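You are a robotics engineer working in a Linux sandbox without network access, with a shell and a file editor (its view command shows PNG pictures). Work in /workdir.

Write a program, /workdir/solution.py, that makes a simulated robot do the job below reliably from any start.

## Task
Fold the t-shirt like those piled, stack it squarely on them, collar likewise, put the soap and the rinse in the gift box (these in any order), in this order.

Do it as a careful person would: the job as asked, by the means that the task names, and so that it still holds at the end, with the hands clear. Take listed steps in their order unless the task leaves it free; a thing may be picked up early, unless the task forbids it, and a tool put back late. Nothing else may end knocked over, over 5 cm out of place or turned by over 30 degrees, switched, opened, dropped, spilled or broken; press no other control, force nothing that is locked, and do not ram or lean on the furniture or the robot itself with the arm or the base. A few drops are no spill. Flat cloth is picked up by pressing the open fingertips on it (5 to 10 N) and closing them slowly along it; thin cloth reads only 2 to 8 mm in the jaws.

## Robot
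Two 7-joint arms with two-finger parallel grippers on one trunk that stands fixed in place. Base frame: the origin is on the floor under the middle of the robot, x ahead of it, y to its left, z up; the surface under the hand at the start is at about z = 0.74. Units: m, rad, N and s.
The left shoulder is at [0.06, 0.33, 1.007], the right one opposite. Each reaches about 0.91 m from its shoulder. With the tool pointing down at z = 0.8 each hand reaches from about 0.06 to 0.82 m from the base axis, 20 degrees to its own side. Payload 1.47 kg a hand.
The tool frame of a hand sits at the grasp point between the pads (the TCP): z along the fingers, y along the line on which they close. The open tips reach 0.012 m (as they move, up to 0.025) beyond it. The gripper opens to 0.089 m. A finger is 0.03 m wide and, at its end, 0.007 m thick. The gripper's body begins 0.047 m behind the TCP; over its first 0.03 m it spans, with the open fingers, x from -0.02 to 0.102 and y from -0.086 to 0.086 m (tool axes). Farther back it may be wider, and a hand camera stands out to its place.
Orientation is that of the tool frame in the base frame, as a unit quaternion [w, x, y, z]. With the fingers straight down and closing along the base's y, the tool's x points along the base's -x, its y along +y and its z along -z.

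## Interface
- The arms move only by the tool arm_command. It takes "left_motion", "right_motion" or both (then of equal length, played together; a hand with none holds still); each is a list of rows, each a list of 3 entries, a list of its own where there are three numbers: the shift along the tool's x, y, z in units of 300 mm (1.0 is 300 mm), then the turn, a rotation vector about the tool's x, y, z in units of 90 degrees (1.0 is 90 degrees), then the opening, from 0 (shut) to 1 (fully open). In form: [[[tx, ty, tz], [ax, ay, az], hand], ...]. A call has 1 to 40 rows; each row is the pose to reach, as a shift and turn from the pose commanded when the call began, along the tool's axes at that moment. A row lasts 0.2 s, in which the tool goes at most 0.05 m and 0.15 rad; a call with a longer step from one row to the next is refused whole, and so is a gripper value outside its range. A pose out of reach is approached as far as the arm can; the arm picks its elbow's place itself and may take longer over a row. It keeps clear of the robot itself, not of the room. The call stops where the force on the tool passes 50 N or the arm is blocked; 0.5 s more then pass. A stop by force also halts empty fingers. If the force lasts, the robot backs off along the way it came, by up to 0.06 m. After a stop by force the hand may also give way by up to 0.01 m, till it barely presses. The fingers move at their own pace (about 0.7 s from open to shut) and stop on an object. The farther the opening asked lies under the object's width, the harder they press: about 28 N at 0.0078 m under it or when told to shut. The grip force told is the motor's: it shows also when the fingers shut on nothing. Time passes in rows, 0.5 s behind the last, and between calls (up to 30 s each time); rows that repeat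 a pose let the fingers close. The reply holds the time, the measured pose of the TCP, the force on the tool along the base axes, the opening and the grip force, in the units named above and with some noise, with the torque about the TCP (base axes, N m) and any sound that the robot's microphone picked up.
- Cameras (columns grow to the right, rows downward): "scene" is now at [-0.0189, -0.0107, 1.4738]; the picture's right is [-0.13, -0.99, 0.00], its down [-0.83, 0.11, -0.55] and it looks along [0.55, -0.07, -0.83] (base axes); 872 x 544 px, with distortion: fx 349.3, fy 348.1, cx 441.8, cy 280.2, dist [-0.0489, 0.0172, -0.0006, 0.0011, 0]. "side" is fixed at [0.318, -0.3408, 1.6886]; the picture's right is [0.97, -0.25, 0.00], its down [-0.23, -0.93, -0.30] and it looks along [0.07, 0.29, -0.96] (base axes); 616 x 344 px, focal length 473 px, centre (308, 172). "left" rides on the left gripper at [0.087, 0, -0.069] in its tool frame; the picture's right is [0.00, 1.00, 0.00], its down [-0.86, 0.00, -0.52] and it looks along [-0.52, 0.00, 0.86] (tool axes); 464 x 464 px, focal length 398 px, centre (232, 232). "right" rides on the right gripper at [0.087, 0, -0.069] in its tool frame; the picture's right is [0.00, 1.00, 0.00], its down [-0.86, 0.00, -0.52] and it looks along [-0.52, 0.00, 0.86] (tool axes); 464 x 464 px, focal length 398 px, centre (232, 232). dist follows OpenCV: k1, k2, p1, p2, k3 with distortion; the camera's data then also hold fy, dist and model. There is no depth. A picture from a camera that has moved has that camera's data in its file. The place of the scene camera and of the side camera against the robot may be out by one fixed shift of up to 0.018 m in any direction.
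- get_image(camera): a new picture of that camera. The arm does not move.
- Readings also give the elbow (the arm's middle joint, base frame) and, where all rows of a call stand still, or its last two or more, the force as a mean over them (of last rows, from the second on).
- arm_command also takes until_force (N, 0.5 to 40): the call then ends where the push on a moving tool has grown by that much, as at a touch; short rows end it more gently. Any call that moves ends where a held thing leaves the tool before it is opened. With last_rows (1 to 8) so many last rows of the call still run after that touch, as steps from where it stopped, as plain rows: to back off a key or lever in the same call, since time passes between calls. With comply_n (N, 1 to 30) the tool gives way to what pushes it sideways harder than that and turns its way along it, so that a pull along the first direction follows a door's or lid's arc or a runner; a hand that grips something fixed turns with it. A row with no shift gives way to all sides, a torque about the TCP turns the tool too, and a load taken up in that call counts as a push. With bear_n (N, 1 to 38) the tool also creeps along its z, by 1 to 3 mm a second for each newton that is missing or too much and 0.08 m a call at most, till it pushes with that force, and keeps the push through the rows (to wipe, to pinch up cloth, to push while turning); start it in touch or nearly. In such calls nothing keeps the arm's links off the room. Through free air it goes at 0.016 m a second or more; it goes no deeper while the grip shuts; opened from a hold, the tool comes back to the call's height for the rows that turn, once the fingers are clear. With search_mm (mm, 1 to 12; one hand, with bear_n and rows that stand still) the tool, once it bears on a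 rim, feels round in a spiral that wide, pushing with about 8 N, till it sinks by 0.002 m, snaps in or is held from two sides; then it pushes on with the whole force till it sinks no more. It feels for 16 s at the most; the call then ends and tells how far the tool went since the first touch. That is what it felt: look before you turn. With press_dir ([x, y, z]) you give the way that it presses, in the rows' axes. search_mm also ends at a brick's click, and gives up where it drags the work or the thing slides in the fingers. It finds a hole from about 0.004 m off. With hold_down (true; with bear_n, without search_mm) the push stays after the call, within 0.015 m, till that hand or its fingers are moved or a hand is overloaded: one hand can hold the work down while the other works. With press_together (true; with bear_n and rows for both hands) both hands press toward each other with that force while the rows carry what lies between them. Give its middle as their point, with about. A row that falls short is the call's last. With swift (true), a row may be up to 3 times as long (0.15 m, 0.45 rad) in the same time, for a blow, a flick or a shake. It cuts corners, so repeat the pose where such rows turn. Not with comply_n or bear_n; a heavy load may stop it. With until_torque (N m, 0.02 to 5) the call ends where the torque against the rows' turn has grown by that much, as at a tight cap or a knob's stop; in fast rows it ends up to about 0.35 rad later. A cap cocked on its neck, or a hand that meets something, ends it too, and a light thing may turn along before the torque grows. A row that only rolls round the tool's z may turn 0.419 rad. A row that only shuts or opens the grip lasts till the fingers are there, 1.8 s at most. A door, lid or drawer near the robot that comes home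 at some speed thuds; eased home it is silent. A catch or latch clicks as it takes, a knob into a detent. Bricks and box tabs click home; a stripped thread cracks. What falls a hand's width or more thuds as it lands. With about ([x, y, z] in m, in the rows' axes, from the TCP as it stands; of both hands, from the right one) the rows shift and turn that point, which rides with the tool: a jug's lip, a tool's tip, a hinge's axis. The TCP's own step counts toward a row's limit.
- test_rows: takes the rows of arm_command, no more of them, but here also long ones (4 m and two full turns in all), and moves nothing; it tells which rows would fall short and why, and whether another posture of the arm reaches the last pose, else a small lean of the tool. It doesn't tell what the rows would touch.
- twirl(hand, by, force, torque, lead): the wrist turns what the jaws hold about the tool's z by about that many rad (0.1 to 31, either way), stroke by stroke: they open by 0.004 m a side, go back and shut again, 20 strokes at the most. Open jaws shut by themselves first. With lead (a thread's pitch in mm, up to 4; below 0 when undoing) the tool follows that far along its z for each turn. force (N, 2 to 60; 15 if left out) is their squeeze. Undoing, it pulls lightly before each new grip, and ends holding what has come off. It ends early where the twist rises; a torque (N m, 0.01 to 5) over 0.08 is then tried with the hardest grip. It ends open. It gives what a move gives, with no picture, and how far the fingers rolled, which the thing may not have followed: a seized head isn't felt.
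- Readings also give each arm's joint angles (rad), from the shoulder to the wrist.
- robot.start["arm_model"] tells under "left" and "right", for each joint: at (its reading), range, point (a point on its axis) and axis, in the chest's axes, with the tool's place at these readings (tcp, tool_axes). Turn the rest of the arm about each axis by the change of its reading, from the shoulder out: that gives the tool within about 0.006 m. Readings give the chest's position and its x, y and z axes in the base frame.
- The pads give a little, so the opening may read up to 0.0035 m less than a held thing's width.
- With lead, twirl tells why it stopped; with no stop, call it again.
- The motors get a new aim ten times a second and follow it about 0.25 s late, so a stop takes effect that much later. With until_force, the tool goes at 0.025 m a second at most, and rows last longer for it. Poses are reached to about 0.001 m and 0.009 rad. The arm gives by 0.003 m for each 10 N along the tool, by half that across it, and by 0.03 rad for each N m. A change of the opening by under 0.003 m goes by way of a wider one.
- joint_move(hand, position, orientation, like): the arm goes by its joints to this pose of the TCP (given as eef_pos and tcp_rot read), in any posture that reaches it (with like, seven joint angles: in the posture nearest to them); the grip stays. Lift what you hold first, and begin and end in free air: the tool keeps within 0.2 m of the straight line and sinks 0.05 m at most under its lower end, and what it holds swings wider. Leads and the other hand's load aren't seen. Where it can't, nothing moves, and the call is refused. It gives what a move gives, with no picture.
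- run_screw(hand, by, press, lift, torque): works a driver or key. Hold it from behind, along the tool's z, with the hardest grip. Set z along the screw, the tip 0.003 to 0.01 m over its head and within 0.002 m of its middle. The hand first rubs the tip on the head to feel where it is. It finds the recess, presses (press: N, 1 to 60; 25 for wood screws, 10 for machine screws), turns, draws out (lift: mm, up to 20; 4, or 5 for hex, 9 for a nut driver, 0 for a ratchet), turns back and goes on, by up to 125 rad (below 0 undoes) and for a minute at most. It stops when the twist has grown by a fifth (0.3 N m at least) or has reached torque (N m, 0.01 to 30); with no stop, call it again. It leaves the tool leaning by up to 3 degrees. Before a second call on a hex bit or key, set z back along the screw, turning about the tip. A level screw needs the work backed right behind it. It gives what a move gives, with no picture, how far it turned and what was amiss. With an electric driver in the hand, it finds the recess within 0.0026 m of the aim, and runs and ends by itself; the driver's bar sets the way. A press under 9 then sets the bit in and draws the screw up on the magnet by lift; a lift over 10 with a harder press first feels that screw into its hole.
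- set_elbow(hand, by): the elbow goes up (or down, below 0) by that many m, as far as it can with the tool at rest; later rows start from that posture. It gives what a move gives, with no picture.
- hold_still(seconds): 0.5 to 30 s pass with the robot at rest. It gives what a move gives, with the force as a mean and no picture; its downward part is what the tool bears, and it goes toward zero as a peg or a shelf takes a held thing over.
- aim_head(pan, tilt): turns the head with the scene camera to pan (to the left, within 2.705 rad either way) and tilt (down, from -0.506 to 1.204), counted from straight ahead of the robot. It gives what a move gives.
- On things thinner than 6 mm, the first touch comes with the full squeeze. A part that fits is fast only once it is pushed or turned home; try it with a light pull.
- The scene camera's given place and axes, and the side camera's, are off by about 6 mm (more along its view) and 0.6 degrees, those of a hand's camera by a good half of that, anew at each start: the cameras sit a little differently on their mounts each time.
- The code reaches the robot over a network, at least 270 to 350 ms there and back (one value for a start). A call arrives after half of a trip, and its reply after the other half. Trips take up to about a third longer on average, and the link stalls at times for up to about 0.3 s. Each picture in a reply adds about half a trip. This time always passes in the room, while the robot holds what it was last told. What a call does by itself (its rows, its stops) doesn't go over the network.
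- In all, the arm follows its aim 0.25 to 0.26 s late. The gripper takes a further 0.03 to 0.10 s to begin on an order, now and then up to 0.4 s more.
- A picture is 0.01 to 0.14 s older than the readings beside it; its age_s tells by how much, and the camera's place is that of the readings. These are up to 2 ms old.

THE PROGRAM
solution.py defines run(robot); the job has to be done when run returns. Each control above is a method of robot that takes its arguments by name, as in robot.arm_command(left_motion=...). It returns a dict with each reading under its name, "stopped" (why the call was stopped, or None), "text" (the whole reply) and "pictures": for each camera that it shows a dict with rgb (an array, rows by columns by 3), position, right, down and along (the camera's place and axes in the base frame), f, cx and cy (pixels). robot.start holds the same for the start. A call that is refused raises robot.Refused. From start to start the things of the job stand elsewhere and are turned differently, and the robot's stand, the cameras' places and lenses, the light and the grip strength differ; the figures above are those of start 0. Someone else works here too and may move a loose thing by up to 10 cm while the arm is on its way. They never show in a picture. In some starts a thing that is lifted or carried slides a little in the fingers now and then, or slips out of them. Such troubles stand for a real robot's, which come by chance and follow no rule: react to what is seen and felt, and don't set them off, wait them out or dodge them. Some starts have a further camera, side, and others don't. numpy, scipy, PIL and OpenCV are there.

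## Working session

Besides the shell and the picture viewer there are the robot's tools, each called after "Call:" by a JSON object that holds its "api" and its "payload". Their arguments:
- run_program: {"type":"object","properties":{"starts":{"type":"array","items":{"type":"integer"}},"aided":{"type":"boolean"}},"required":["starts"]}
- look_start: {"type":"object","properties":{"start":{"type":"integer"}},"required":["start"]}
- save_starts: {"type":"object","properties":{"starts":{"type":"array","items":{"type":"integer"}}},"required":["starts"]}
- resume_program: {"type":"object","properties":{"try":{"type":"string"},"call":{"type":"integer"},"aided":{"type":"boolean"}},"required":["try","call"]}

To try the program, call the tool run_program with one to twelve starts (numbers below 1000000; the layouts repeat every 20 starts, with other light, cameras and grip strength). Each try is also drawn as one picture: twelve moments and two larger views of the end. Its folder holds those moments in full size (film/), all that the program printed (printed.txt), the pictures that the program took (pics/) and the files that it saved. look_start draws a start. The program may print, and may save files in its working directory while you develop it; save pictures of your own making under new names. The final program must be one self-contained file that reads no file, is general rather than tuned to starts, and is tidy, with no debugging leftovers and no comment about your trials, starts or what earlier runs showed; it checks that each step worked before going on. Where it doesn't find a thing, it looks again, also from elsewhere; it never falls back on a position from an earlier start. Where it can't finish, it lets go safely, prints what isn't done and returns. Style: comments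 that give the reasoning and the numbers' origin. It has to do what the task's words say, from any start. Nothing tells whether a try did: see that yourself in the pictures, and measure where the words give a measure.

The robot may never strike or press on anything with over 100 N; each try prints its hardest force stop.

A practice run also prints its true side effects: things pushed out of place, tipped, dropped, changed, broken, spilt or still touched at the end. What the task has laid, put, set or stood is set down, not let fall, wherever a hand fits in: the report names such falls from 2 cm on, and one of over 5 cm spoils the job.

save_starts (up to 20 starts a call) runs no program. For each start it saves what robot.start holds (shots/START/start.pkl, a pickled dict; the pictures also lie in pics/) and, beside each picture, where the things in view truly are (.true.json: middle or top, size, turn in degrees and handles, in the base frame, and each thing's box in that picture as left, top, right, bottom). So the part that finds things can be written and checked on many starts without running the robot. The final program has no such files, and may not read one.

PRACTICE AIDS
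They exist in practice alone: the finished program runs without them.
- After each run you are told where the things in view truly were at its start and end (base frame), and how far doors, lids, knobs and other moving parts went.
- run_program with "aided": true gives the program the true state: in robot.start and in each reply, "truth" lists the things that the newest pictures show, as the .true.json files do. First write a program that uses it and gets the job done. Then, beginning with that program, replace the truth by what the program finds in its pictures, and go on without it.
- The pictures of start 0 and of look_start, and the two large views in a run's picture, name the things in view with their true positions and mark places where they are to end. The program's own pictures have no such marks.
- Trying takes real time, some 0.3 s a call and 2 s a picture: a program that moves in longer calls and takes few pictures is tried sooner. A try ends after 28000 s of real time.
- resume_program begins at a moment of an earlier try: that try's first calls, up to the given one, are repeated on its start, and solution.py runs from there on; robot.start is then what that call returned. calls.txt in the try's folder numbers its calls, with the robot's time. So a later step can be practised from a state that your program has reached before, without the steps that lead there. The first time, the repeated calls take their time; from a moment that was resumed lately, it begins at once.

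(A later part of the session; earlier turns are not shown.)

```bash
cd /workdir; ls; ls src; cat mk.sh; wc -l src/*; cat src/a_base.py src/b_arms.py
```

```text
__pycache__
core.py
data.py
devcore.py
dv.py
fake.py
flat.npy
lg.sh
lib.py
mk.sh
pics
runs
sheet.py
shots
solution.py
src
start0
t1.py
t2.py
t3.py
t4.py
t5.py
t6.py
t7.py
v
vis.py
a_base.py
b_arms.py
c_vision.py
dev.py
e_job.py
exp.py
exp_fold.py
cd /workdir; cat src/a_base.py src/b_arms.py src/c_vision.py $(ls src/d_*.py 2>/dev/null) src/e_job.py > core.py; cat core.py src/dev.py > devcore.py; cat devcore.py src/exp.py > solution.py; python -m py_compile solution.py
   71 src/a_base.py
  187 src/b_arms.py
  234 src/c_vision.py
   38 src/dev.py
  306 src/e_job.py
   28 src/exp.py
   15 src/exp_fold.py
  879 total
import itertools
import math

import cv2
import numpy as np
from scipy.optimize import minimize
from scipy.spatial.transform import Rotation

TABLE = 0.74
HANDS = ('left', 'right')
SHOULDER = {'left': np.array([0.06, 0.33, 1.007]), 'right': np.array([0.06, -0.33, 1.007])}
FULL_GAP = 0.089
TIP = 0.0245


def log(*a): pass


class Trouble(Exception):
    """A step did not work and the job cannot go on as planned."""


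def norm(v):
    return np.linalg.norm(v, axis=-1)


def unit(v):
    v = np.asarray(v, float)
    return v / np.maximum(norm(v), 1e-9)[..., None]


def wrap(angle, period=2 * math.pi):
    return (angle + period / 2) % period - period / 2


def heading(v):
    return math.atan2(v[1], v[0])


def along(angle):
    return np.array([math.cos(angle), math.sin(angle)])


def left_of(v):
    return np.array([-v[1], v[0]])


def xyz(xy, z):
    return np.array([xy[0], xy[1], z])


class Block:
    """An upright box on the table: middle, heading of its length, size and the height of its top."""

    def __init__(self, centre, angle, size, top):
        self.centre, self.angle, self.size, self.top = np.array(centre[:2], float), angle, np.array(size, float), top
        self.axes = np.array([along(angle), left_of(along(angle))])

    def distance(self, xy):
        """Distance from the outline seen from above, below 0 inside."""
        q = np.abs((np.asarray(xy)[..., :2] - self.centre) @ self.axes.T) - self.size / 2
        return norm(np.maximum(q, 0)) + np.minimum(q.max(-1), 0)

    def clearance(self, points):
        d, h = self.distance(points), points[..., 2] - self.top
        return np.hypot(np.maximum(d, 0), np.maximum(h, 0)) + np.minimum(np.maximum(d, h), 0)

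    def corners(self, margin=0.0):
        return self.centre + (np.array([[1, 1], [1, -1], [-1, -1], [-1, 1]]) * (self.size / 2 + margin)) @ self.axes

    def __repr__(self): return f'Block({np.round(self.centre,4).tolist()},{math.degrees(self.angle):.1f},{np.round(self.size,3).tolist()},{self.top:.3f})'
# ---------------------------------------------------------------- arms

def attitude(yaw, lean):
    """Tool axes for fingers that point down, are turned by yaw and then swung toward lean (rad)."""
    lean = np.asarray(lean, float)
    swing = np.stack([lean[..., 1], -lean[..., 0], 0 * lean[..., 0]], -1)
    return Rotation.from_rotvec(swing).as_matrix() @ Rotation.from_rotvec([0, 0, yaw]).as_matrix() @ np.diag([-1., 1., -1.])


def easy_yaw(hand, point):
    """The yaw in the middle of the wrist's range: the camera faces away from the shoulder."""
    return heading(point[:2] - SHOULDER[hand][:2]) + math.pi


def tip_reach(gap):
    """How far the fingertips stand beyond the TCP; they swing on links of 0.055 m."""
    return math.sqrt(0.055 ** 2 - (gap / 2 - 0.0087) ** 2) - 0.030


UPPER_ARM, FOREARM, WRIST_OFFSET, WRIST_TO_TCP = 0.298, 0.351, 0.076, 0.247
MAX_STRETCH = 0.625
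YAW_RANGE = 2.7
RADII = np.array([.016, .016, .022, .022, .052, .05, .028, .02, .058, .058, .05, .05, .055, .06, .065, .06])


def arm_shape(hand, tip, yaw, leans, gap):
    """Balls (radii RADII) that cover the arm for each lean, and the distance from shoulder to wrist."""
    axes = attitude(yaw, leans)
    w = gap / 2
    tool = np.array([(0, w, .008), (0, -w, .008), (0, w + .025, -.055), (0, -w - .025, -.055), (0, 0, -.1),
                     (0, 0, -.17), (.087, 0, -.075), (.06, 0, -.11), (0, 0, -WRIST_TO_TCP)]) - [0, 0, TIP]
    tool = tip + np.einsum('nij,bj->nbi', axes, tool)
    z, out = axes[:, :, 2], tool[:, -1] - SHOULDER[hand]
    wrist = out - WRIST_OFFSET * unit(out - z * (out * z).sum(1, keepdims=True))
    stretch, line = norm(wrist), unit(wrist)
    a = np.clip((UPPER_ARM ** 2 - FOREARM ** 2 + stretch ** 2) / (2 * stretch), -UPPER_ARM, UPPER_ARM)
    elbow = line * a[:, None] + unit([0, 0, 1] - line * line[:, 2:]) * np.sqrt(UPPER_ARM ** 2 - a ** 2)[:, None]
    links = [wrist + s * (elbow - wrist) for s in np.linspace(0, 1, 6)] + [0.6 * elbow]
    return np.concatenate([tool, SHOULDER[hand] + np.stack(links, 1)], 1), stretch


class Stop:
    """Where a pair of fingertips is to be: place, heading of the closing line, wished lean."""

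    def __init__(self, point, closing, lean=(0, 0), pinch=False, gap=0.005):
        self.point, self.closing, self.lean, self.pinch, self.gap = np.array(point, float), closing, np.array(lean, float), pinch, gap

    def leans(self):
        if self.pinch:
            # Both fingertips must touch alike, so the hand may only swing about the closing line.
            return self.lean + np.outer(np.arange(-0.48, 0.49, 0.06), left_of(along(self.closing)))
        ring = np.array([along(a) for a in np.arange(12) * math.pi / 6])
        return self.lean + np.vstack([[0, 0]] + [r * ring for r in (0.15, 0.3, 0.5, 0.75, 1.0)])


def posture_costs(hand, stop, yaw, blocks):
    leans = stop.leans()
    balls, stretch = arm_shape(hand, stop.point, yaw, leans, stop.gap)
    room = (balls[:, 2:, 2] - TABLE - RADII[2:]).min(1)
    for block in blocks:
        room = np.minimum(room, (block.clearance(balls[:, 2:]) - RADII[2:]).min(1))
    cost = ((8 if stop.pinch else 1) * norm(leans - stop.lean) ** 2 + 400 * np.maximum(stretch - MAX_STRETCH, 0)
            + 200 * np.maximum(0.012 - room, 0) + 50 * np.maximum(0.2 - stretch, 0))
    keep = np.argsort(cost)[:24]
    return leans[keep], balls[keep].astype(np.float32), cost[keep]


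def plan(tracks, blocks, hands=None):
    """Chooses hand, wrist turn and leans for one or two tracks of Stops that are passed together.

    Returns (cost, ways, hands); a way maps each hand to its goal for Arms.move."""
    best = None
    for order in [hands] if hands else itertools.permutations(HANDS, len(tracks)):
        options = []
        for hand, track in zip(order, tracks):
            options.append([])
            for k in range(-3, 6):
                yaws = [s.closing - math.pi / 2 + k * math.pi for s in track]
                off = max(abs(y - easy_yaw(hand, s.point)) for y, s in zip(yaws, track))
                if off < YAW_RANGE + 0.6:
                    options[-1].append((0.05 * off + 30 * max(off - YAW_RANGE, 0), yaws,
                                        [posture_costs(hand, s, y, blocks) for s, y in zip(track, yaws)]))
        for choice in itertools.product(*options):
            total, ways = sum(c[0] for c in choice), []
            for i in range(len(tracks[0])):
                leans, balls, costs = zip(*[c[2][i] for c in choice])
                cost = costs[0]
                if len(tracks) == 2:
                    apart = norm(balls[0][:, None, :, None] - balls[1][None, :, None]) - RADII[:, None] - RADII
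                    cost = cost[:, None] + costs[1] + 200 * np.maximum(0.025 - apart.min((2, 3)), 0)
                at = np.unravel_index(np.argmin(cost), cost.shape)
                total += cost[at]
                ways.append({h: dict(p=t[i].point, yaw=c[1][i], lean=l[j])
                             for h, t, c, l, j in zip(order, tracks, choice, leans, at)})
            if best is None or total < best[0]:
                best = total, ways, tuple(order)
    return best


class Arms:
    """Moves the hands. A hand's state is [tip x, y, z, yaw, lean x, lean y, gap], as last commanded."""

    def __init__(self, robot):
        self.robot, self.reply, self.state = robot, robot.start, {}
        for hand in HANDS:
            roll = self.reply[hand + '_joint angles'][6] * (1 if hand == 'left' else -1)
            yaw = easy_yaw(hand, np.array(self.reply[hand + '_eef_pos'])) + roll
            self.state[hand] = np.array([0, 0, 0, yaw, 0, 0, min(self.gap(hand), FULL_GAP)])
            self.adopt(hand)

    def gap(self, hand):
        return self.reply[hand + '_finger_gap']

    def force(self, hand):
        return np.array(self.reply[hand + '_contact_force'])

    def tip(self, hand):
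        return self.state[hand][:3].copy()

    def adopt(self, hand):
        """Takes the measured pose as the commanded one, after a call that chose its own end."""
        w, x, y, z = self.reply[hand + '_tcp_rot']
        axes = Rotation.from_quat([x, y, z, w]).as_matrix()
        lean = unit(axes[:2, 2]) * math.acos(np.clip(-axes[2, 2], -1, 1))
        turn = axes.T @ attitude(0, lean)
        state = self.state[hand]
        state[3] += wrap(math.atan2(turn[1, 0], turn[0, 0]) - state[3])
        state[:3], state[4:6] = self.reply[hand + '_eef_pos'] + TIP * axes[:, 2], lean

    @staticmethod
    def tcp(state):
        axes = attitude(state[3], state[4:6])
        return state[:3] - TIP * axes[:, 2], axes

    def move(self, *ways, step=0.045, tag='', **options):
        """Plays the ways in turn and tells whether they ran to their end.

        A way maps hands to any of p, z, by, yaw, lean and gap; it may also set its own step or rows."""
        hands = [h for h in HANDS if any(h in way for way in ways)]
        longest, turn = (0.14, 0.36) if options.get('swift') else (0.048, 0.14)
        rows = {h: [self.state[h]] for h in hands}
        for way in ways:
            goals, count = {}, way.get('rows', 1)
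            for hand in hands:
                start, wish = rows[hand][-1], way.get(hand, {})
                goal = goals[hand] = start.copy()
                for key, at in (('p', slice(0, 3)), ('z', 2), ('yaw', 3), ('lean', slice(4, 6)), ('gap', 6)):
                    goal[at] = wish.get(key, goal[at])
                goal[:3] += wish.get('by', 0)
                change = goal - start
                shift, swing = norm(change[:3]), norm(change[4:6])
                count = max(count, math.ceil(shift / way.get('step', step)), math.ceil((shift + TIP * swing) / longest),
                            math.ceil((abs(change[3]) + swing) / turn))
            for hand in hands:
                rows[hand] += list(np.linspace(rows[hand][-1], goals[hand], count + 1)[1:])
        for first in range(1, len(rows[hands[0]]), 40):
            motions = {}
            for hand in hands:
                origin, axes = self.tcp(self.state[hand])
                motions[hand + '_motion'] = []
                for row in rows[hand][first:first + 40]:
                    place, turned = self.tcp(row)
                    motions[hand + '_motion'].append([
                        (axes.T @ (place - origin) / 0.3).tolist(),
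                        (Rotation.from_matrix(axes.T @ turned).as_rotvec() / (math.pi / 2)).tolist(),
                        float(np.clip(row[6] / FULL_GAP, 0, 1))])
                    self.state[hand] = row
            self.reply = self.robot.arm_command(**motions, **options)
            short = any(norm(self.tcp(self.state[h])[0] - self.reply[h + '_eef_pos']) > 0.012 for h in hands)
            if self.reply['stopped'] or short or 'bear_n' in options:
                for hand in hands:
                    self.adopt(hand)
            log(self, tag, short, rows)
            if self.reply['stopped'] or (short and 'bear_n' not in options):
                return False
        return True

    def picture(self, camera):
        return self.robot.get_image(camera=camera)['pictures'][camera]


def each(hands, **wish):
    return {hand: dict(wish) for hand in hands}


def amended(way, **wish):
    return {hand: {**goal, **wish} for hand, goal in way.items()}
```

```bash
cd /workdir; cat src/c_vision.py
```

```text
# ---------------------------------------------------------------- pictures

MAT_RGB = np.array([72., 110., 90.])


def project(cam, points):
    d = np.asarray(points, float) - cam['position']
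    depth = np.maximum(d @ cam['along'], 1e-3)
    x, y = d @ cam['right'] / depth, d @ cam['down'] / depth
    if 'dist' in cam:
        k1, k2, p1, p2, k3 = cam['dist']
        r2 = x * x + y * y
        s = 1 + r2 * (k1 + r2 * (k2 + r2 * k3))
        x, y = x * s + 2 * p1 * x * y + p2 * (r2 + 2 * x * x), y * s + p1 * (r2 + 2 * y * y) + 2 * p2 * x * y
    return np.stack([cam['cx'] + cam['f'] * x, cam['cy'] + cam.get('fy', cam['f']) * y], -1)


def slide(cam, points, z):
    """Moves points along their lines of sight to the height z."""
    d = np.asarray(points, float) - cam['position']
    return cam['position'] + d * (z - cam['position'][2]) / d[..., 2:]


def disk(r):
    return cv2.getStructuringElement(cv2.MORPH_ELLIPSE, (2 * int(r) + 1,) * 2)


def grown(mask, r):
    return cv2.dilate(mask.astype(np.uint8), disk(r)) > 0


def opened(mask, r):
    return cv2.morphologyEx(mask.astype(np.uint8), cv2.MORPH_OPEN, disk(r)) > 0


def closed(mask, r):
    return cv2.morphologyEx(mask.astype(np.uint8), cv2.MORPH_CLOSE, disk(r)) > 0


def outlines(mask):
    return cv2.findContours(mask.astype(np.uint8), cv2.RETR_EXTERNAL, cv2.CHAIN_APPROX_NONE)[0]


def filled(mask):
    return cv2.drawContours(np.zeros(mask.shape, np.uint8), outlines(mask), -1, 1, -1) > 0


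def blobs(mask):
    """The connected parts of a mask, largest first."""
    _, labels, stats, _ = cv2.connectedComponentsWithStats(mask.astype(np.uint8))
    return [labels == i for i in 1 + np.argsort(-stats[1:, cv2.CC_STAT_AREA])[:12]]


def greenish(rgb):
    r, g, b = np.moveaxis(rgb.astype(np.float32), -1, 0)
    return (g > 1.15 * r) & (g > 1.06 * b) & (g > 30)


def white_balance(rgb):
    """Gains that give the cutting mat its nominal colour, or None if too little of it shows."""
    mat = opened(greenish(rgb), 1)
    return MAT_RGB / np.median(rgb[mat], axis=0) if mat.sum() > 6000 else None


def features(cloth, red, green):
    cloth = cloth.astype(np.float32)
    return np.dstack([cloth, cloth * (red - 0.45) * 1.3, cloth * (green - 0.68) * 2.6]).astype(np.float32)


class View:
    """A picture redrawn as a map of a level plane, with x up and y to the left."""

    def __init__(self, cam, centre, half=0.36, z=TABLE + 0.004, res=0.002):
        self.cam, self.centre, self.z, self.res, self.n = cam, np.array(centre[:2], float), z, res, round(half / res)
        k = np.arange(-self.n, self.n + 1)
        self.grid = self.centre - res * np.stack(np.meshgrid(k, k, indexing='ij'), -1)
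        uv = project(cam, np.dstack([self.grid, np.full(self.grid.shape[:2], z)])).astype(np.float32) - 0.5
        smooth = cv2.GaussianBlur(cam['rgb'], (0, 0), 0.6).astype(np.float32)
        self.rgb = cv2.remap(smooth, uv[..., 0], uv[..., 1], cv2.INTER_LINEAR) * cam['gain'].astype(np.float32)
        self.seen = self.rgb.max(2) > 42
        blue = self.rgb[..., 2] + 1
        self.red, self.green = self.rgb[..., 0] / blue, self.rgb[..., 1] / blue

    def px(self, xy):
        return (self.n + (self.centre - np.asarray(xy)[..., :2]) / self.res)[..., ::-1]

    def xy(self, px):
        return self.centre - (np.asarray(px)[..., ::-1] - self.n) * self.res

    def sample(self, image, xy):
        px = self.px(xy).astype(np.float32)
        return cv2.remap(image.astype(np.float32), px[..., 0], px[..., 1], cv2.INTER_LINEAR)

    def covered_by(self, block, margin=0.0):
        corners = [xyz(c, z) for c in block.corners(margin) for z in (TABLE, block.top)]
        hull = cv2.convexHull(np.round(self.px(slide(self.cam, corners, self.z))).astype(np.int32))
        return cv2.fillConvexPoly(np.zeros(self.seen.shape, np.uint8), hull, 1) > 0

    def dyed(self):
        """Tie-dyed cloth: blue or purple, and the white that lies close to these."""
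        dye = opened(self.seen & (self.green < 0.95) & (self.red < 1.15) & (self.red + self.green < 1.8), 1)
        white = ((self.red > 0.3) & (self.red < 1.12) & (self.green < 1.1)
                 & (self.rgb[..., 2] > 150 + 35 * (self.red > 1.0)))
        return filled(closed(dye | (white & grown(dye, 0.016 / self.res)), 1))

    def set_cloth(self, mask):
        self.cloth = mask
        self.outline = self.xy(max(outlines(mask), key=len)[:, 0].astype(float))
        look = features(mask, np.clip(self.red, 0.25, 1.0), np.clip(self.green, 0.48, 1.02))
        self.look = cv2.GaussianBlur(look, (0, 0), 0.003 / self.res)


# ---------------------------------------------------------------- the shirt

HALF_WIDTH, HEM_V, COLLAR_V = 0.162, -0.274, 0.170
SIDE = [(0, 0.158), (0.035, 0.160), (0.05, COLLAR_V), (0.06, 0.160), (0.16, 0.122), (0.25, 0.068),
        (0.208, -0.012), (HALF_WIDTH, 0.0), (HALF_WIDTH, HEM_V)]
OUTLINE = np.array(SIDE + [(-u, v) for u, v in SIDE[::-1]])
PITCH = 0.109
DYE = np.array([[.39, .53], [.34, .53], [.33, .54], [.32, .55], [.31, .58], [.31, .63], [.30, .67], [.30, .70],
                [.31, .75], [.32, .80], [.41, .86], [.69, .95], [.91, 1.01], [.94, .89], [.81, .63], [.58, .53]])
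BACK, FRONT = 1, -1


class Pose:
    """How a shirt lies: the eye of its spiral, the heading of its collar and the face that is up."""

    def __init__(self, origin, angle, face, misfit=0.0):
        self.origin, self.angle, self.face, self.misfit = np.array(origin, float), angle, face, misfit
        self.ev = along(angle)
        self.eu = -face * left_of(self.ev)

    def at(self, uv):
        return self.origin + np.asarray(uv, float) @ np.array([self.eu, self.ev])

    def uv(self, xy):
        return (np.asarray(xy)[..., :2] - self.origin) @ np.array([self.eu, self.ev]).T

    def __repr__(s): return f'Pose({np.round(s.origin,4).tolist()},{math.degrees(s.angle):.1f},{s.face},misfit {s.misfit:.3f})'


class Patch:
    """A part of the shirt as it looks when flat, and how much each spot of it counts in a match."""
    RES = 0.004

    def __init__(self, anchor, reach, weight, outline=OUTLINE):
        self.anchor, self.n = np.array(anchor, float), int(reach / self.RES)
        k = np.arange(-self.n, self.n + 1) * self.RES
        u, v = np.meshgrid(anchor[0] + k, anchor[1] - k)
        fine = np.zeros((4 * len(k),) * 2, np.uint8)
        corners = ((outline - self.anchor) * [1, -1] / self.RES + self.n) * 4 + 1.5
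        cv2.fillPoly(fine, [np.round(corners).astype(np.int32)], 255)
        inside = cv2.resize(fine, u.shape, interpolation=cv2.INTER_AREA) / 255
        phase = (np.hypot(u, v) / PITCH - np.arctan2(v, u) / (2 * math.pi)) * len(DYE)
        colours = [np.interp(phase, np.arange(len(DYE)), c, period=len(DYE)) for c in DYE.T]
        self.look = cv2.GaussianBlur(features(inside, *colours), (0, 0), 0.7)
        self.uv = np.dstack([u, v])
        weights = weight(u, v) * grown(inside > 0.5, 5) * (norm(self.uv - self.anchor) < reach)
        self.weights = (weights / weights.sum()).astype(np.float32)

    def placed(self, anchor_xy, angle, face):
        return Pose(Pose(anchor_xy, angle, face).at(-self.anchor), angle, face)

    def misfit(self, view, pose):
        return float((((view.sample(view.look, pose.at(self.uv)) - self.look) ** 2).sum(2) * self.weights).sum())

    def refine(self, view, pose):
        def moved(x):
            return self.placed(pose.at(self.anchor) + 0.01 * x[:2], pose.angle + 0.1 * x[2], pose.face)
        fit = minimize(lambda x: self.misfit(view, moved(x)), np.zeros(3), method='Nelder-Mead',
                       options=dict(initial_simplex=np.vstack([np.zeros(3), 0.5 * np.eye(3)]), xatol=0.03, fatol=1e-4))
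        found = moved(fit.x)
        found.misfit = fit.fun
        return found

    def find(self, view, faces=(BACK, FRONT)):
        """The pose that fits best, out of all places, turns (by 10 degrees, then refined) and faces."""
        thin, n = round(self.RES / view.res), self.n
        small = cv2.copyMakeBorder(view.look[::thin, ::thin], n, n, n, n, cv2.BORDER_CONSTANT)
        image = np.dstack([small, (small ** 2).sum(2)])
        # Correlating with this gives the weighted squared difference, up to a constant.
        template = np.dstack([-2 * self.look * self.weights[..., None], self.weights])
        found = []
        for face in faces:
            trials = []
            for degrees in range(0, 360, 10):
                turned = cv2.warpAffine(template[:, ::face], cv2.getRotationMatrix2D((n, n), degrees, 1), template.shape[:2])
                low, _, at, _ = cv2.minMaxLoc(cv2.matchTemplate(image, turned, cv2.TM_CCORR))
                trials.append((low, at, degrees))
            _, at, degrees = min(trials)
            found.append(self.refine(view, self.placed(view.xy(np.array(at) * thin), math.radians(degrees), face)))
        return min(found, key=lambda pose: pose.misfit)


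BODY = Patch((0, -0.05), 0.30, lambda u, v: 1.0 * ((np.abs(u) < HALF_WIDTH - 0.01) | (v < -0.03)))
SKIRT = Patch((0, -0.21), 0.21, lambda u, v: np.clip((-0.10 - v) / 0.08, 0, 1))
HALVES = {k: Patch((0.05 * k, -0.07), 0.28, lambda u, v, k=k: 1.0 * (k * u > np.where(v < -0.04, -0.015, 0.075)) * ((k * u < 0.15) | (v < -0.03)))
          for k in (-1, 1)}


def sharp_tips(view):
    """Corners that stick out of the cloth: (point, way inward, share of cloth in a small disk round it)."""
    px = view.px(view.outline).round().astype(int)
    disks = [disk(r / view.res) for r in (0.010, 0.024)]
    share = np.mean([cv2.filter2D(view.cloth.astype(np.float32), -1, d / d.sum())[px[:, 1], px[:, 0]] for d in disks], 0)
    cloth, tips = view.grid[view.cloth], []
    for i in np.argsort(share):
        point = view.outline[i]
        if share[i] > 0.46 and len(tips) >= 4:
            break
        if all(norm(point - tip[0]) > 0.03 for tip in tips):
            tips.append((point, unit(cloth[norm(cloth - point) < 0.025].mean(0) - point), float(share[i])))
    return tips


def hem_corners(view, pose):
    """For the hem's ends at -u and +u: (corner, way along the hem, way up the body)."""
    uv, corners = pose.uv(view.outline), []
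    for side in (-1, 1):
        i = np.argmax(np.where(uv[:, 1] < -0.12, side * uv[:, 0] - 1.3 * uv[:, 1], -9))
        rel = uv - uv[i]
        hem = (norm(rel) < 0.07) & (norm(rel) > 0.012) & (-side * rel[:, 0] > np.abs(rel[:, 1]))
        inward = -side * pose.eu
        if hem.any():
            inward = unit(inward + unit(view.outline[hem].mean(0) - view.outline[i]))
        corners.append((view.outline[i], inward, left_of(inward) * np.sign(left_of(inward) @ pose.ev)))
    return corners


def extent(view, pose, axis, at, width=0.01):
    """Lowest and highest u (axis 0) or v (axis 1) of the cloth in a band at the other coordinate."""
    uv = pose.uv(view.grid[view.cloth])
    band = uv[np.abs(uv[:, 1 - axis] - at) < width, axis]
    return np.array([band.min(), band.max()]) if len(band) else np.full(2, np.nan)
```

```bash
cd /workdir; cat src/e_job.py
```

```text
# ---------------------------------------------------------------- the job

PARKED = {'left': [0.40, 0.40, 1.0], 'right': [0.40, -0.40, 1.0]}
CAMERA_IN_TOOL = np.array([0.087, 0, -0.069])
CAMERA_SLANT = 0.54
PINCH_GAP = 0.04
X = {}


class Job:
    def __init__(self, robot):
        self.robot, self.arms, self.gains = robot, Arms(robot), {}
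        self.pile, self.others, self.edge = None, {}, 0.2

    def blocks(self):
        return [self.pile] + list(self.others.values())

    # ---- looking

    def picture(self, camera):
        cam = dict(self.arms.picture(camera))
        for key in ('position', 'right', 'down', 'along'):
            cam[key] = np.array(cam[key], float)
        gain = white_balance(cam['rgb'])
        if gain is not None:
            self.gains[camera] = gain
        cam['gain'] = self.gains.get(camera, np.ones(3))
        return cam

    def parking(self, hands=HANDS):
        return {h: dict(p=PARKED[h], yaw=math.pi, lean=(0, 0), gap=FULL_GAP) for h in hands}

    def travel(self, *ways, tag='travel'):
        """A brisk move through free air."""
        return self.arms.move(*ways, step=0.075, swift=True, tag=tag)

    def approach(self, way, tag=''):
        """Travels to the way's goals; by way of the parking places if the arms could meet."""
        out = {h for h in HANDS if norm(self.arms.tip(h) - PARKED[h]) > 0.02}
        detour = [self.parking()] if out and len(out | set(way)) == 2 else []
        return self.travel(*detour, way, tag=tag)

    def viewpoint(self, hand, target, height):
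        """The hand's goal that puts its camera over the target, drawn back as far as its reach asks."""
        toward = unit(SHOULDER[hand][:2] - target[:2])
        for back in np.arange(0, 0.5, 0.02):
            slant = -toward * math.atan2(back, height)
            lean = np.array([CAMERA_SLANT, 0]) + slant
            axes = attitude(math.pi, lean)
            tip = target + xyz(back * toward, height) + axes @ ([0, 0, TIP] - CAMERA_IN_TOOL)
            if arm_shape(hand, tip, math.pi, lean[None], FULL_GAP)[1][0] < MAX_STRETCH:
                break
        return dict(p=tip, yaw=math.pi, lean=lean, gap=FULL_GAP)

    def look_down(self, xy, height=0.58, hand='left', z=TABLE):
        self.approach({hand: self.viewpoint(hand, xyz(xy, z), height)}, tag='look')
        return self.picture(hand)

    def see_shirt(self, height=0.58):
        """A view from above with the shirt's mask, taken again until the shirt is well within it."""
        for _ in range(3):
            view = View(self.look_down(self.spot, height), self.spot)
            parts = blobs(opened(view.dyed() & ~view.covered_by(self.pile, 0.006), 1))
            if not parts or parts[0].sum() * view.res ** 2 < 0.004:
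                height = 0.58
                self.spot = np.array([self.edge + 0.25, 0.0])
                continue
            view.set_cloth(parts[0])
            middle = (view.outline.min(0) + view.outline.max(0)) / 2
            off, self.spot = norm(middle - self.spot), middle
            if off < 0.04 or (off < 0.12 and not (grown(view.cloth, 2) & ~view.seen).any()):
                log('view', view)
                return view
        raise Trouble('the t-shirt is not to be seen')

    # ---- handling cloth

    def pinch(self, way, gap=PINCH_GAP, thick=0.004, force=6):
        """Presses the open fingertips on the cloth at the way's points and closes them."""
        hands = list(way)
        floor = max(goal['p'][2] for goal in way.values()) - (TIP - tip_reach(gap))
        self.approach(amended(way, z=floor + 0.13, gap=gap), tag='over')
        self.arms.move(each(hands, z=floor + thick + 0.005), tag='down')
        self.arms.move({**each(hands), 'rows': 4 if thick < 0.008 else 6}, each(hands, gap=0), bear_n=force, tag='pinch')
        return self.holding(hands)

    def holding(self, hands):
        return all(self.arms.gap(hand) > 0.001 for hand in hands)

    def let_go(self, hands, gap=PINCH_GAP):
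        self.arms.move(each(hands, gap=gap), each(hands, by=[0, 0, 0.03]), each(hands, by=[0, 0, 0.09]), tag='release')

    # ---- spreading

    def best_lie(self):
        """Where the shirt has most room lying on its front with the collar away from the robot."""
        rim = np.vstack([np.linspace(a, b, 6) for a, b in zip(OUTLINE, np.roll(OUTLINE, 1, 0))])
        trials = []
        for x, y, angle in itertools.product(np.arange(0.30, 0.43, 0.015) + self.edge, np.arange(-0.25, 0.25, 0.01),
                                             np.arange(-0.3, 0.31, 0.1)):
            pose = Pose((x, y), angle, BACK)
            points = pose.at(rim)
            crowding = sum((np.maximum(0.07 - block.distance(points), 0) ** 2).sum() for block in self.blocks())
            overhang = np.maximum(self.edge + 0.035 - points[:, 0].min(), 0)
            trials.append((30 * crowding + 50 * overhang + 30 * max(x - 0.5, 0) ** 2 + 2 * (x - self.edge) + 2 * angle ** 2 + 2 * y ** 2, pose))
        return min(trials, key=lambda trial: trial[0])[1]

    def hang_and_lay(self, grips, closings, span, layouts, straighten=False, fling=False):
        """Picks the cloth up at two points, pulls it taut between the hands and lays it out.

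        Each layout is (heading of the line from the first grip to the second, path of their middle, extra cost).
        The first point of a path is where the cloth hangs."""
        grips = np.array(grips)
        middle, line, apart = grips.mean(0), heading(grips[1] - grips[0]), norm(grips[1] - grips[0])
        slack = min(apart, span - 0.03)
        options = []
        for goal, path, extra in layouts:
            turn = wrap(goal - line)
            ends = [c + turn + (wrap(line - c, math.pi) if straighten else 0) for c in closings]
            tracks = []
            for side, grip, start, end in zip((-0.5, 0.5), grips, closings, ends):
                track = [Stop(xyz(grip, TABLE + 0.002), start, pinch=True, gap=PINCH_GAP), Stop(xyz(grip, TABLE + 0.1), start)]
                for s, rise in ((0.3, 0.6), (0.65, 0.95), (1, 1)):
                    place = middle + s * (path[0][:2] - middle) + side * (apart + s * (slack - apart)) * along(line + s * turn)
                    track.append(Stop(xyz(place, TABLE + rise * (path[0][2] - TABLE)), start + s * (end - start)))
                tracks.append(track + [Stop(p + xyz(side * span * along(goal), 0), end) for p in path[1:]])
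            cost, ways, hands = plan(tracks, self.blocks())
            options.append((cost + extra, ways, hands, goal, extra))
        cost, ways, hands, goal, extra = min(options, key=lambda option: option[0])
        log('lay plan', [round(o[0], 2) for o in options], hands, goal)
        if not self.pinch(ways[0]):
            return self.let_go(hands)
        outward = dict(zip(hands, (xyz(-along(goal), 0), xyz(along(goal), 0))))
        self.arms.move(*ways[1:5], tag='lift')
        if self.holding(hands):
            self.arms.move({h: dict(by=outward[h] * (span + 0.02 - slack) / 2) for h in hands}, until_force=2.0, tag='stretch')
        reached = (self.arms.tip(hands[1]) - self.arms.tip(hands[0])) @ outward[hands[1]] - 0.008
        rest = [{h: {**way[h], 'p': way[h]['p'] + outward[h] * (reached - span) / 2} for h in hands} for way in ways[5:]]
        if fling and not extra:
            self.arms.move(*[{**way, 'step': step} for way, step in zip(rest, (0.12, 0.1, 0.12, 0.05))], swift=True, tag='fling')
        else:
            self.arms.move(*rest, tag='lay')
        self.spot = np.mean([self.arms.tip(h)[:2] for h in hands], 0)
        self.let_go(hands)

    def shake_out(self, view, tried):
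        """Hangs the shirt by two far corners and lays it across the table, to bring the hem to light."""
        def merit(pair):
            (a, _, sharp_a), (b, _, sharp_b) = pair
            return norm(a - b) - 0.5 * (sharp_a + sharp_b)
        pairs = sorted(itertools.combinations(sharp_tips(view), 2), key=merit, reverse=True)
        pair = pairs[min(tried, len(pairs) - 1)]
        log('tips', pair)
        centre = np.array([self.edge + 0.23, self.best_lie().at((0, -0.1))[1]])
        layouts = self.crosswise(centre, ((-0.12, 0.32), (-0.19, 0.31), (-0.11, 0.26), (0.06, 0.035), (0.14, 0.012)), 0)
        self.hang_and_lay([point + 0.015 * inward for point, inward, _ in pair], [heading(left_of(inward)) for _, inward, _ in pair],
                          0.32, layouts)
        self.spot = centre

    @staticmethod
    def crosswise(centre, path, extra):
        return [(goal, [xyz(centre + [0, way * y], TABLE + z) for y, z in path], extra) for goal in (0, math.pi) for way in (-1, 1)]

    def lay_by_hem(self, view, pose):
        corners = hem_corners(view, pose)
        lie = self.best_lie()
        log('hem', corners, lie)
        path = [xyz(lie.at((0, HEM_V + 0.012 + v)), TABLE + z) for v, z in ((0.2, 0.42), (0.43, 0.45), (0.41, 0.40), (0.25, 0.095), (0, 0.01))]
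        self.hang_and_lay([point + 0.025 * inward + X.get('hem_in', 0.012) * up for point, inward, up in corners], [heading(c[1]) for c in corners],
                          0.28, [(heading(lie.eu), path, 0)] + self.crosswise(np.array([self.edge + 0.25, lie.origin[1]]), ((0, 0.42), (-0.12, 0.36), (-0.14, 0.22), (-0.02, 0.05), (0.08, 0.012)), 15), straighten=True, fling=True)
        self.spot = lie.at((0, -0.05))

    def spread(self):
        """Works on the shirt until it lies flat on its front, collar away; returns the view and pose."""
        shaken = 0
        for attempt in range(X.get('lays', 4) + 1):
            view = self.see_shirt()
            body, skirt = BODY.find(view), SKIRT.find(view)
            log('fit', body, skirt, view.cloth.sum() * view.res ** 2)
            if body.face == BACK and body.misfit < X.get('flat', 0.2) and abs(wrap(body.angle)) < 0.6:
                return view, body
            if attempt == X.get('lays', 4):
                break
            if body.misfit < 0.25:
                self.lay_by_hem(view, SKIRT.refine(view, body))
            elif skirt.misfit < 0.25:
                self.lay_by_hem(view, skirt)
            else:
                self.shake_out(view, 0)
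                shaken += 1
        raise Trouble('the t-shirt would not lie flat')

    # ---- folding

    def fold_over(self, edges, ends, across, thick, land):
        """Takes the cloth's rim at the points edges and lays it on the points ends."""
        gap, inset, tracks = X.get('gap', PINCH_GAP), 0.012, []
        for edge, end in zip(edges, ends):
            way, reach = unit(end - edge), norm(end - edge)
            closing = heading(way) + (0 if across else math.pi / 2)
            inset = gap / 2 - 0.006 if across else 0.012
            start, finish = edge + inset * way, end - X.get('short', 0.016) * way
            track = [Stop(xyz(start, TABLE + 0.002), closing, pinch=True, gap=gap)]
            for angle in np.linspace(0, math.pi, 6)[1:]:
                s = (1 - math.cos(angle)) / 2
                s = (s + angle / math.pi) / 2
                height = 0.004 + land * s + 0.78 * math.sin(angle) * (reach / 2 - inset)
                track.append(Stop(xyz(start + s * (finish - start), TABLE + height), closing, -way * X.get('lean', 0) * s))
            tracks.append(track)
        cost, ways, hands = plan(tracks, self.blocks())
        log('fold plan', round(cost, 2), hands, edges, ends)
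        if not self.pinch(ways[0], gap, thick):
            self.let_go(hands)
            return False
        for h in hands: self.picture(h)
        self.arms.move(*ways[1:], tag='fold')
        for h in hands: self.picture(h)
        if X.get('sweep'):
            self.arms.move(each(hands, gap=0.025), each(hands, by=xyz(way * X['sweep'], 0.004)), each(hands, by=xyz(way * 0.02, 0.03)), each(hands, by=[0, 0, 0.09]), tag='sweep')
        else:
            self.let_go(hands, 0.03)
        return True

    def report(self, view, pose, tag):
        log(tag, pose, '\n   u:', {v: np.round(extent(view, pose, 0, v) * 1000).tolist() for v in (-0.24, -0.18, -0.12, -0.06, 0, 0.06, 0.11)},
            '\n   v:', {u: np.round(extent(view, pose, 1, u) * 1000).tolist() for u in (-0.14, -0.07, 0, 0.07, 0.14)})

    def fold_side(self, view, pose, side):
        uv = pose.uv(view.outline)
        low = uv[np.argmax(np.where(uv[:, 1] < -0.12, side * uv[:, 0] - 1.3 * uv[:, 1], -9)), 1] + 0.022
        sleeve = (uv[:, 1] > -0.02) & (uv[:, 1] < 0.14)
        high = np.clip(uv[sleeve][np.argmax(side * uv[sleeve, 0]), 1] - 0.012, 0.02, 0.10)
        rims = [(extent(view, pose, 0, v)[int(side > 0)], v) for v in (low, high)]
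        crease = side * X.get('crease', 0.095)
        return self.fold_over([pose.at(r) for r in rims], [pose.at((2 * crease - u, v)) for u, v in rims], X['across'], 0.004, 0.008)

    def fold_half(self, view, pose):
        sides = np.nanmedian([extent(view, pose, 0, v) for v in (-0.22, -0.15, -0.08, 0, 0.08)], 0)
        us = sides.mean() + np.array([-1, 1]) * 0.068
        ends = [extent(view, pose, 1, u) for u in us]
        hem, neck = np.mean([e[0] for e in ends]), extent(view, pose, 1, sides.mean(), 0.06)[1]
        mirror = hem + neck
        i = X['half']
        return self.fold_over([pose.at((u, e[i])) for u, e in zip(us, ends)], [pose.at((u, mirror - e[i])) for u, e in zip(us, ends)], X.get('across2', X['across']), 0.009, 0.014)

    def fold(self):
        view, pose = self.spread()
        self.report(view, pose, 'flat')
        first = -1
        self.fold_side(view, pose, first)
        view = self.see_shirt()
        pose = HALVES[-first].refine(view, pose)
        self.report(view, pose, 'side 1')
        self.fold_side(view, pose, -first)
        view = self.see_shirt(0.5)
        self.report(view, pose, 'side 2')
        self.fold_half(view, pose)
        self.spot = pose.at((0, -0.16 if X['half'] else 0.06))
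        view = self.see_shirt(0.4)
        self.report(view, pose, 'half')
        return view, pose

    # ---- stacking

    def stack(self, view, pose):
        (cx, cy), (a, b), degrees = cv2.minAreaRect(view.outline.astype(np.float32))
        angle = pose.angle + (math.pi if X['half'] else 0)
        angle += wrap(math.radians(degrees) - angle, math.pi / 2)
        packet = Pose((cx, cy), angle, FRONT)
        end = -1 if X['carry'] != 4 else 1
        v = extent(view, packet, 1, 0, 0.015)
        length = v[1] - v[0]
        gap = X.get('cgap', 0.05)
        across = X['carry'] != 1
        inset = gap / 2 - 0.007 if across else 0.015
        grip = packet.at((0, v[int(end > 0)] - end * inset))
        free, reach = -end * packet.ev, length - inset
        free2 = -end * along(self.pile.angle)
        goal = self.pile.centre - free2 * (length / 2 - inset)
        closing = heading(free) + (0 if across else math.pi / 2)
        top, options = self.pile.top, []
        for extra in (0, -2 * math.pi):
            turn = (heading(free2) - heading(free) + (0 if X['half'] else math.pi)) % (2 * math.pi) + extra
            track = [Stop(xyz(grip, TABLE + 0.002), closing, pinch=True, gap=gap)]
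            track += [Stop(xyz(grip + free * reach * d, TABLE + reach * h), closing) for d, h in ((0.08, 0.3), (0.4, 0.75), (0.7, 1.1))]
            a, b = xyz(grip + free * reach * 0.7, top + reach + 0.03), xyz(goal + free2 * reach * 0.95, top + reach + 0.03)
            track += [Stop(a + s * (b - a), closing + s * turn) for s in (0, 0.5, 1)]
            track += [Stop(xyz(goal + free2 * reach * d, top + 0.008 + reach * h), closing + turn) for d, h in ((0.9, 0.97), (0.6, 0.8), (0.25, 0.45), (0.05, 0.12), (0, 0))]
            options.append(plan([track], self.blocks(), ('left',)))
        cost, ways, hands = min([o for o in options if o], key=lambda o: o[0])
        log('carry plan', round(cost, 2), packet, length)
        if not self.pinch(ways[0], gap, 0.018):
            self.let_go(hands)
            return False
        self.picture('left')
        self.arms.move(*ways[1:5], tag='lift')
        self.picture('scene'); self.picture('left')
        self.arms.move(*ways[5:7], tag='carry')
        self.picture('scene')
        self.arms.move(*ways[7:], tag='lay')
        self.picture('left')
        self.let_go(hands)
        view = View(self.look_down(self.pile.centre, 0.4, z=top), self.pile.centre, z=top + 0.01)
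        view.set_cloth(blobs(view.dyed())[0])
        log('view', view)
        self.picture('scene')
```

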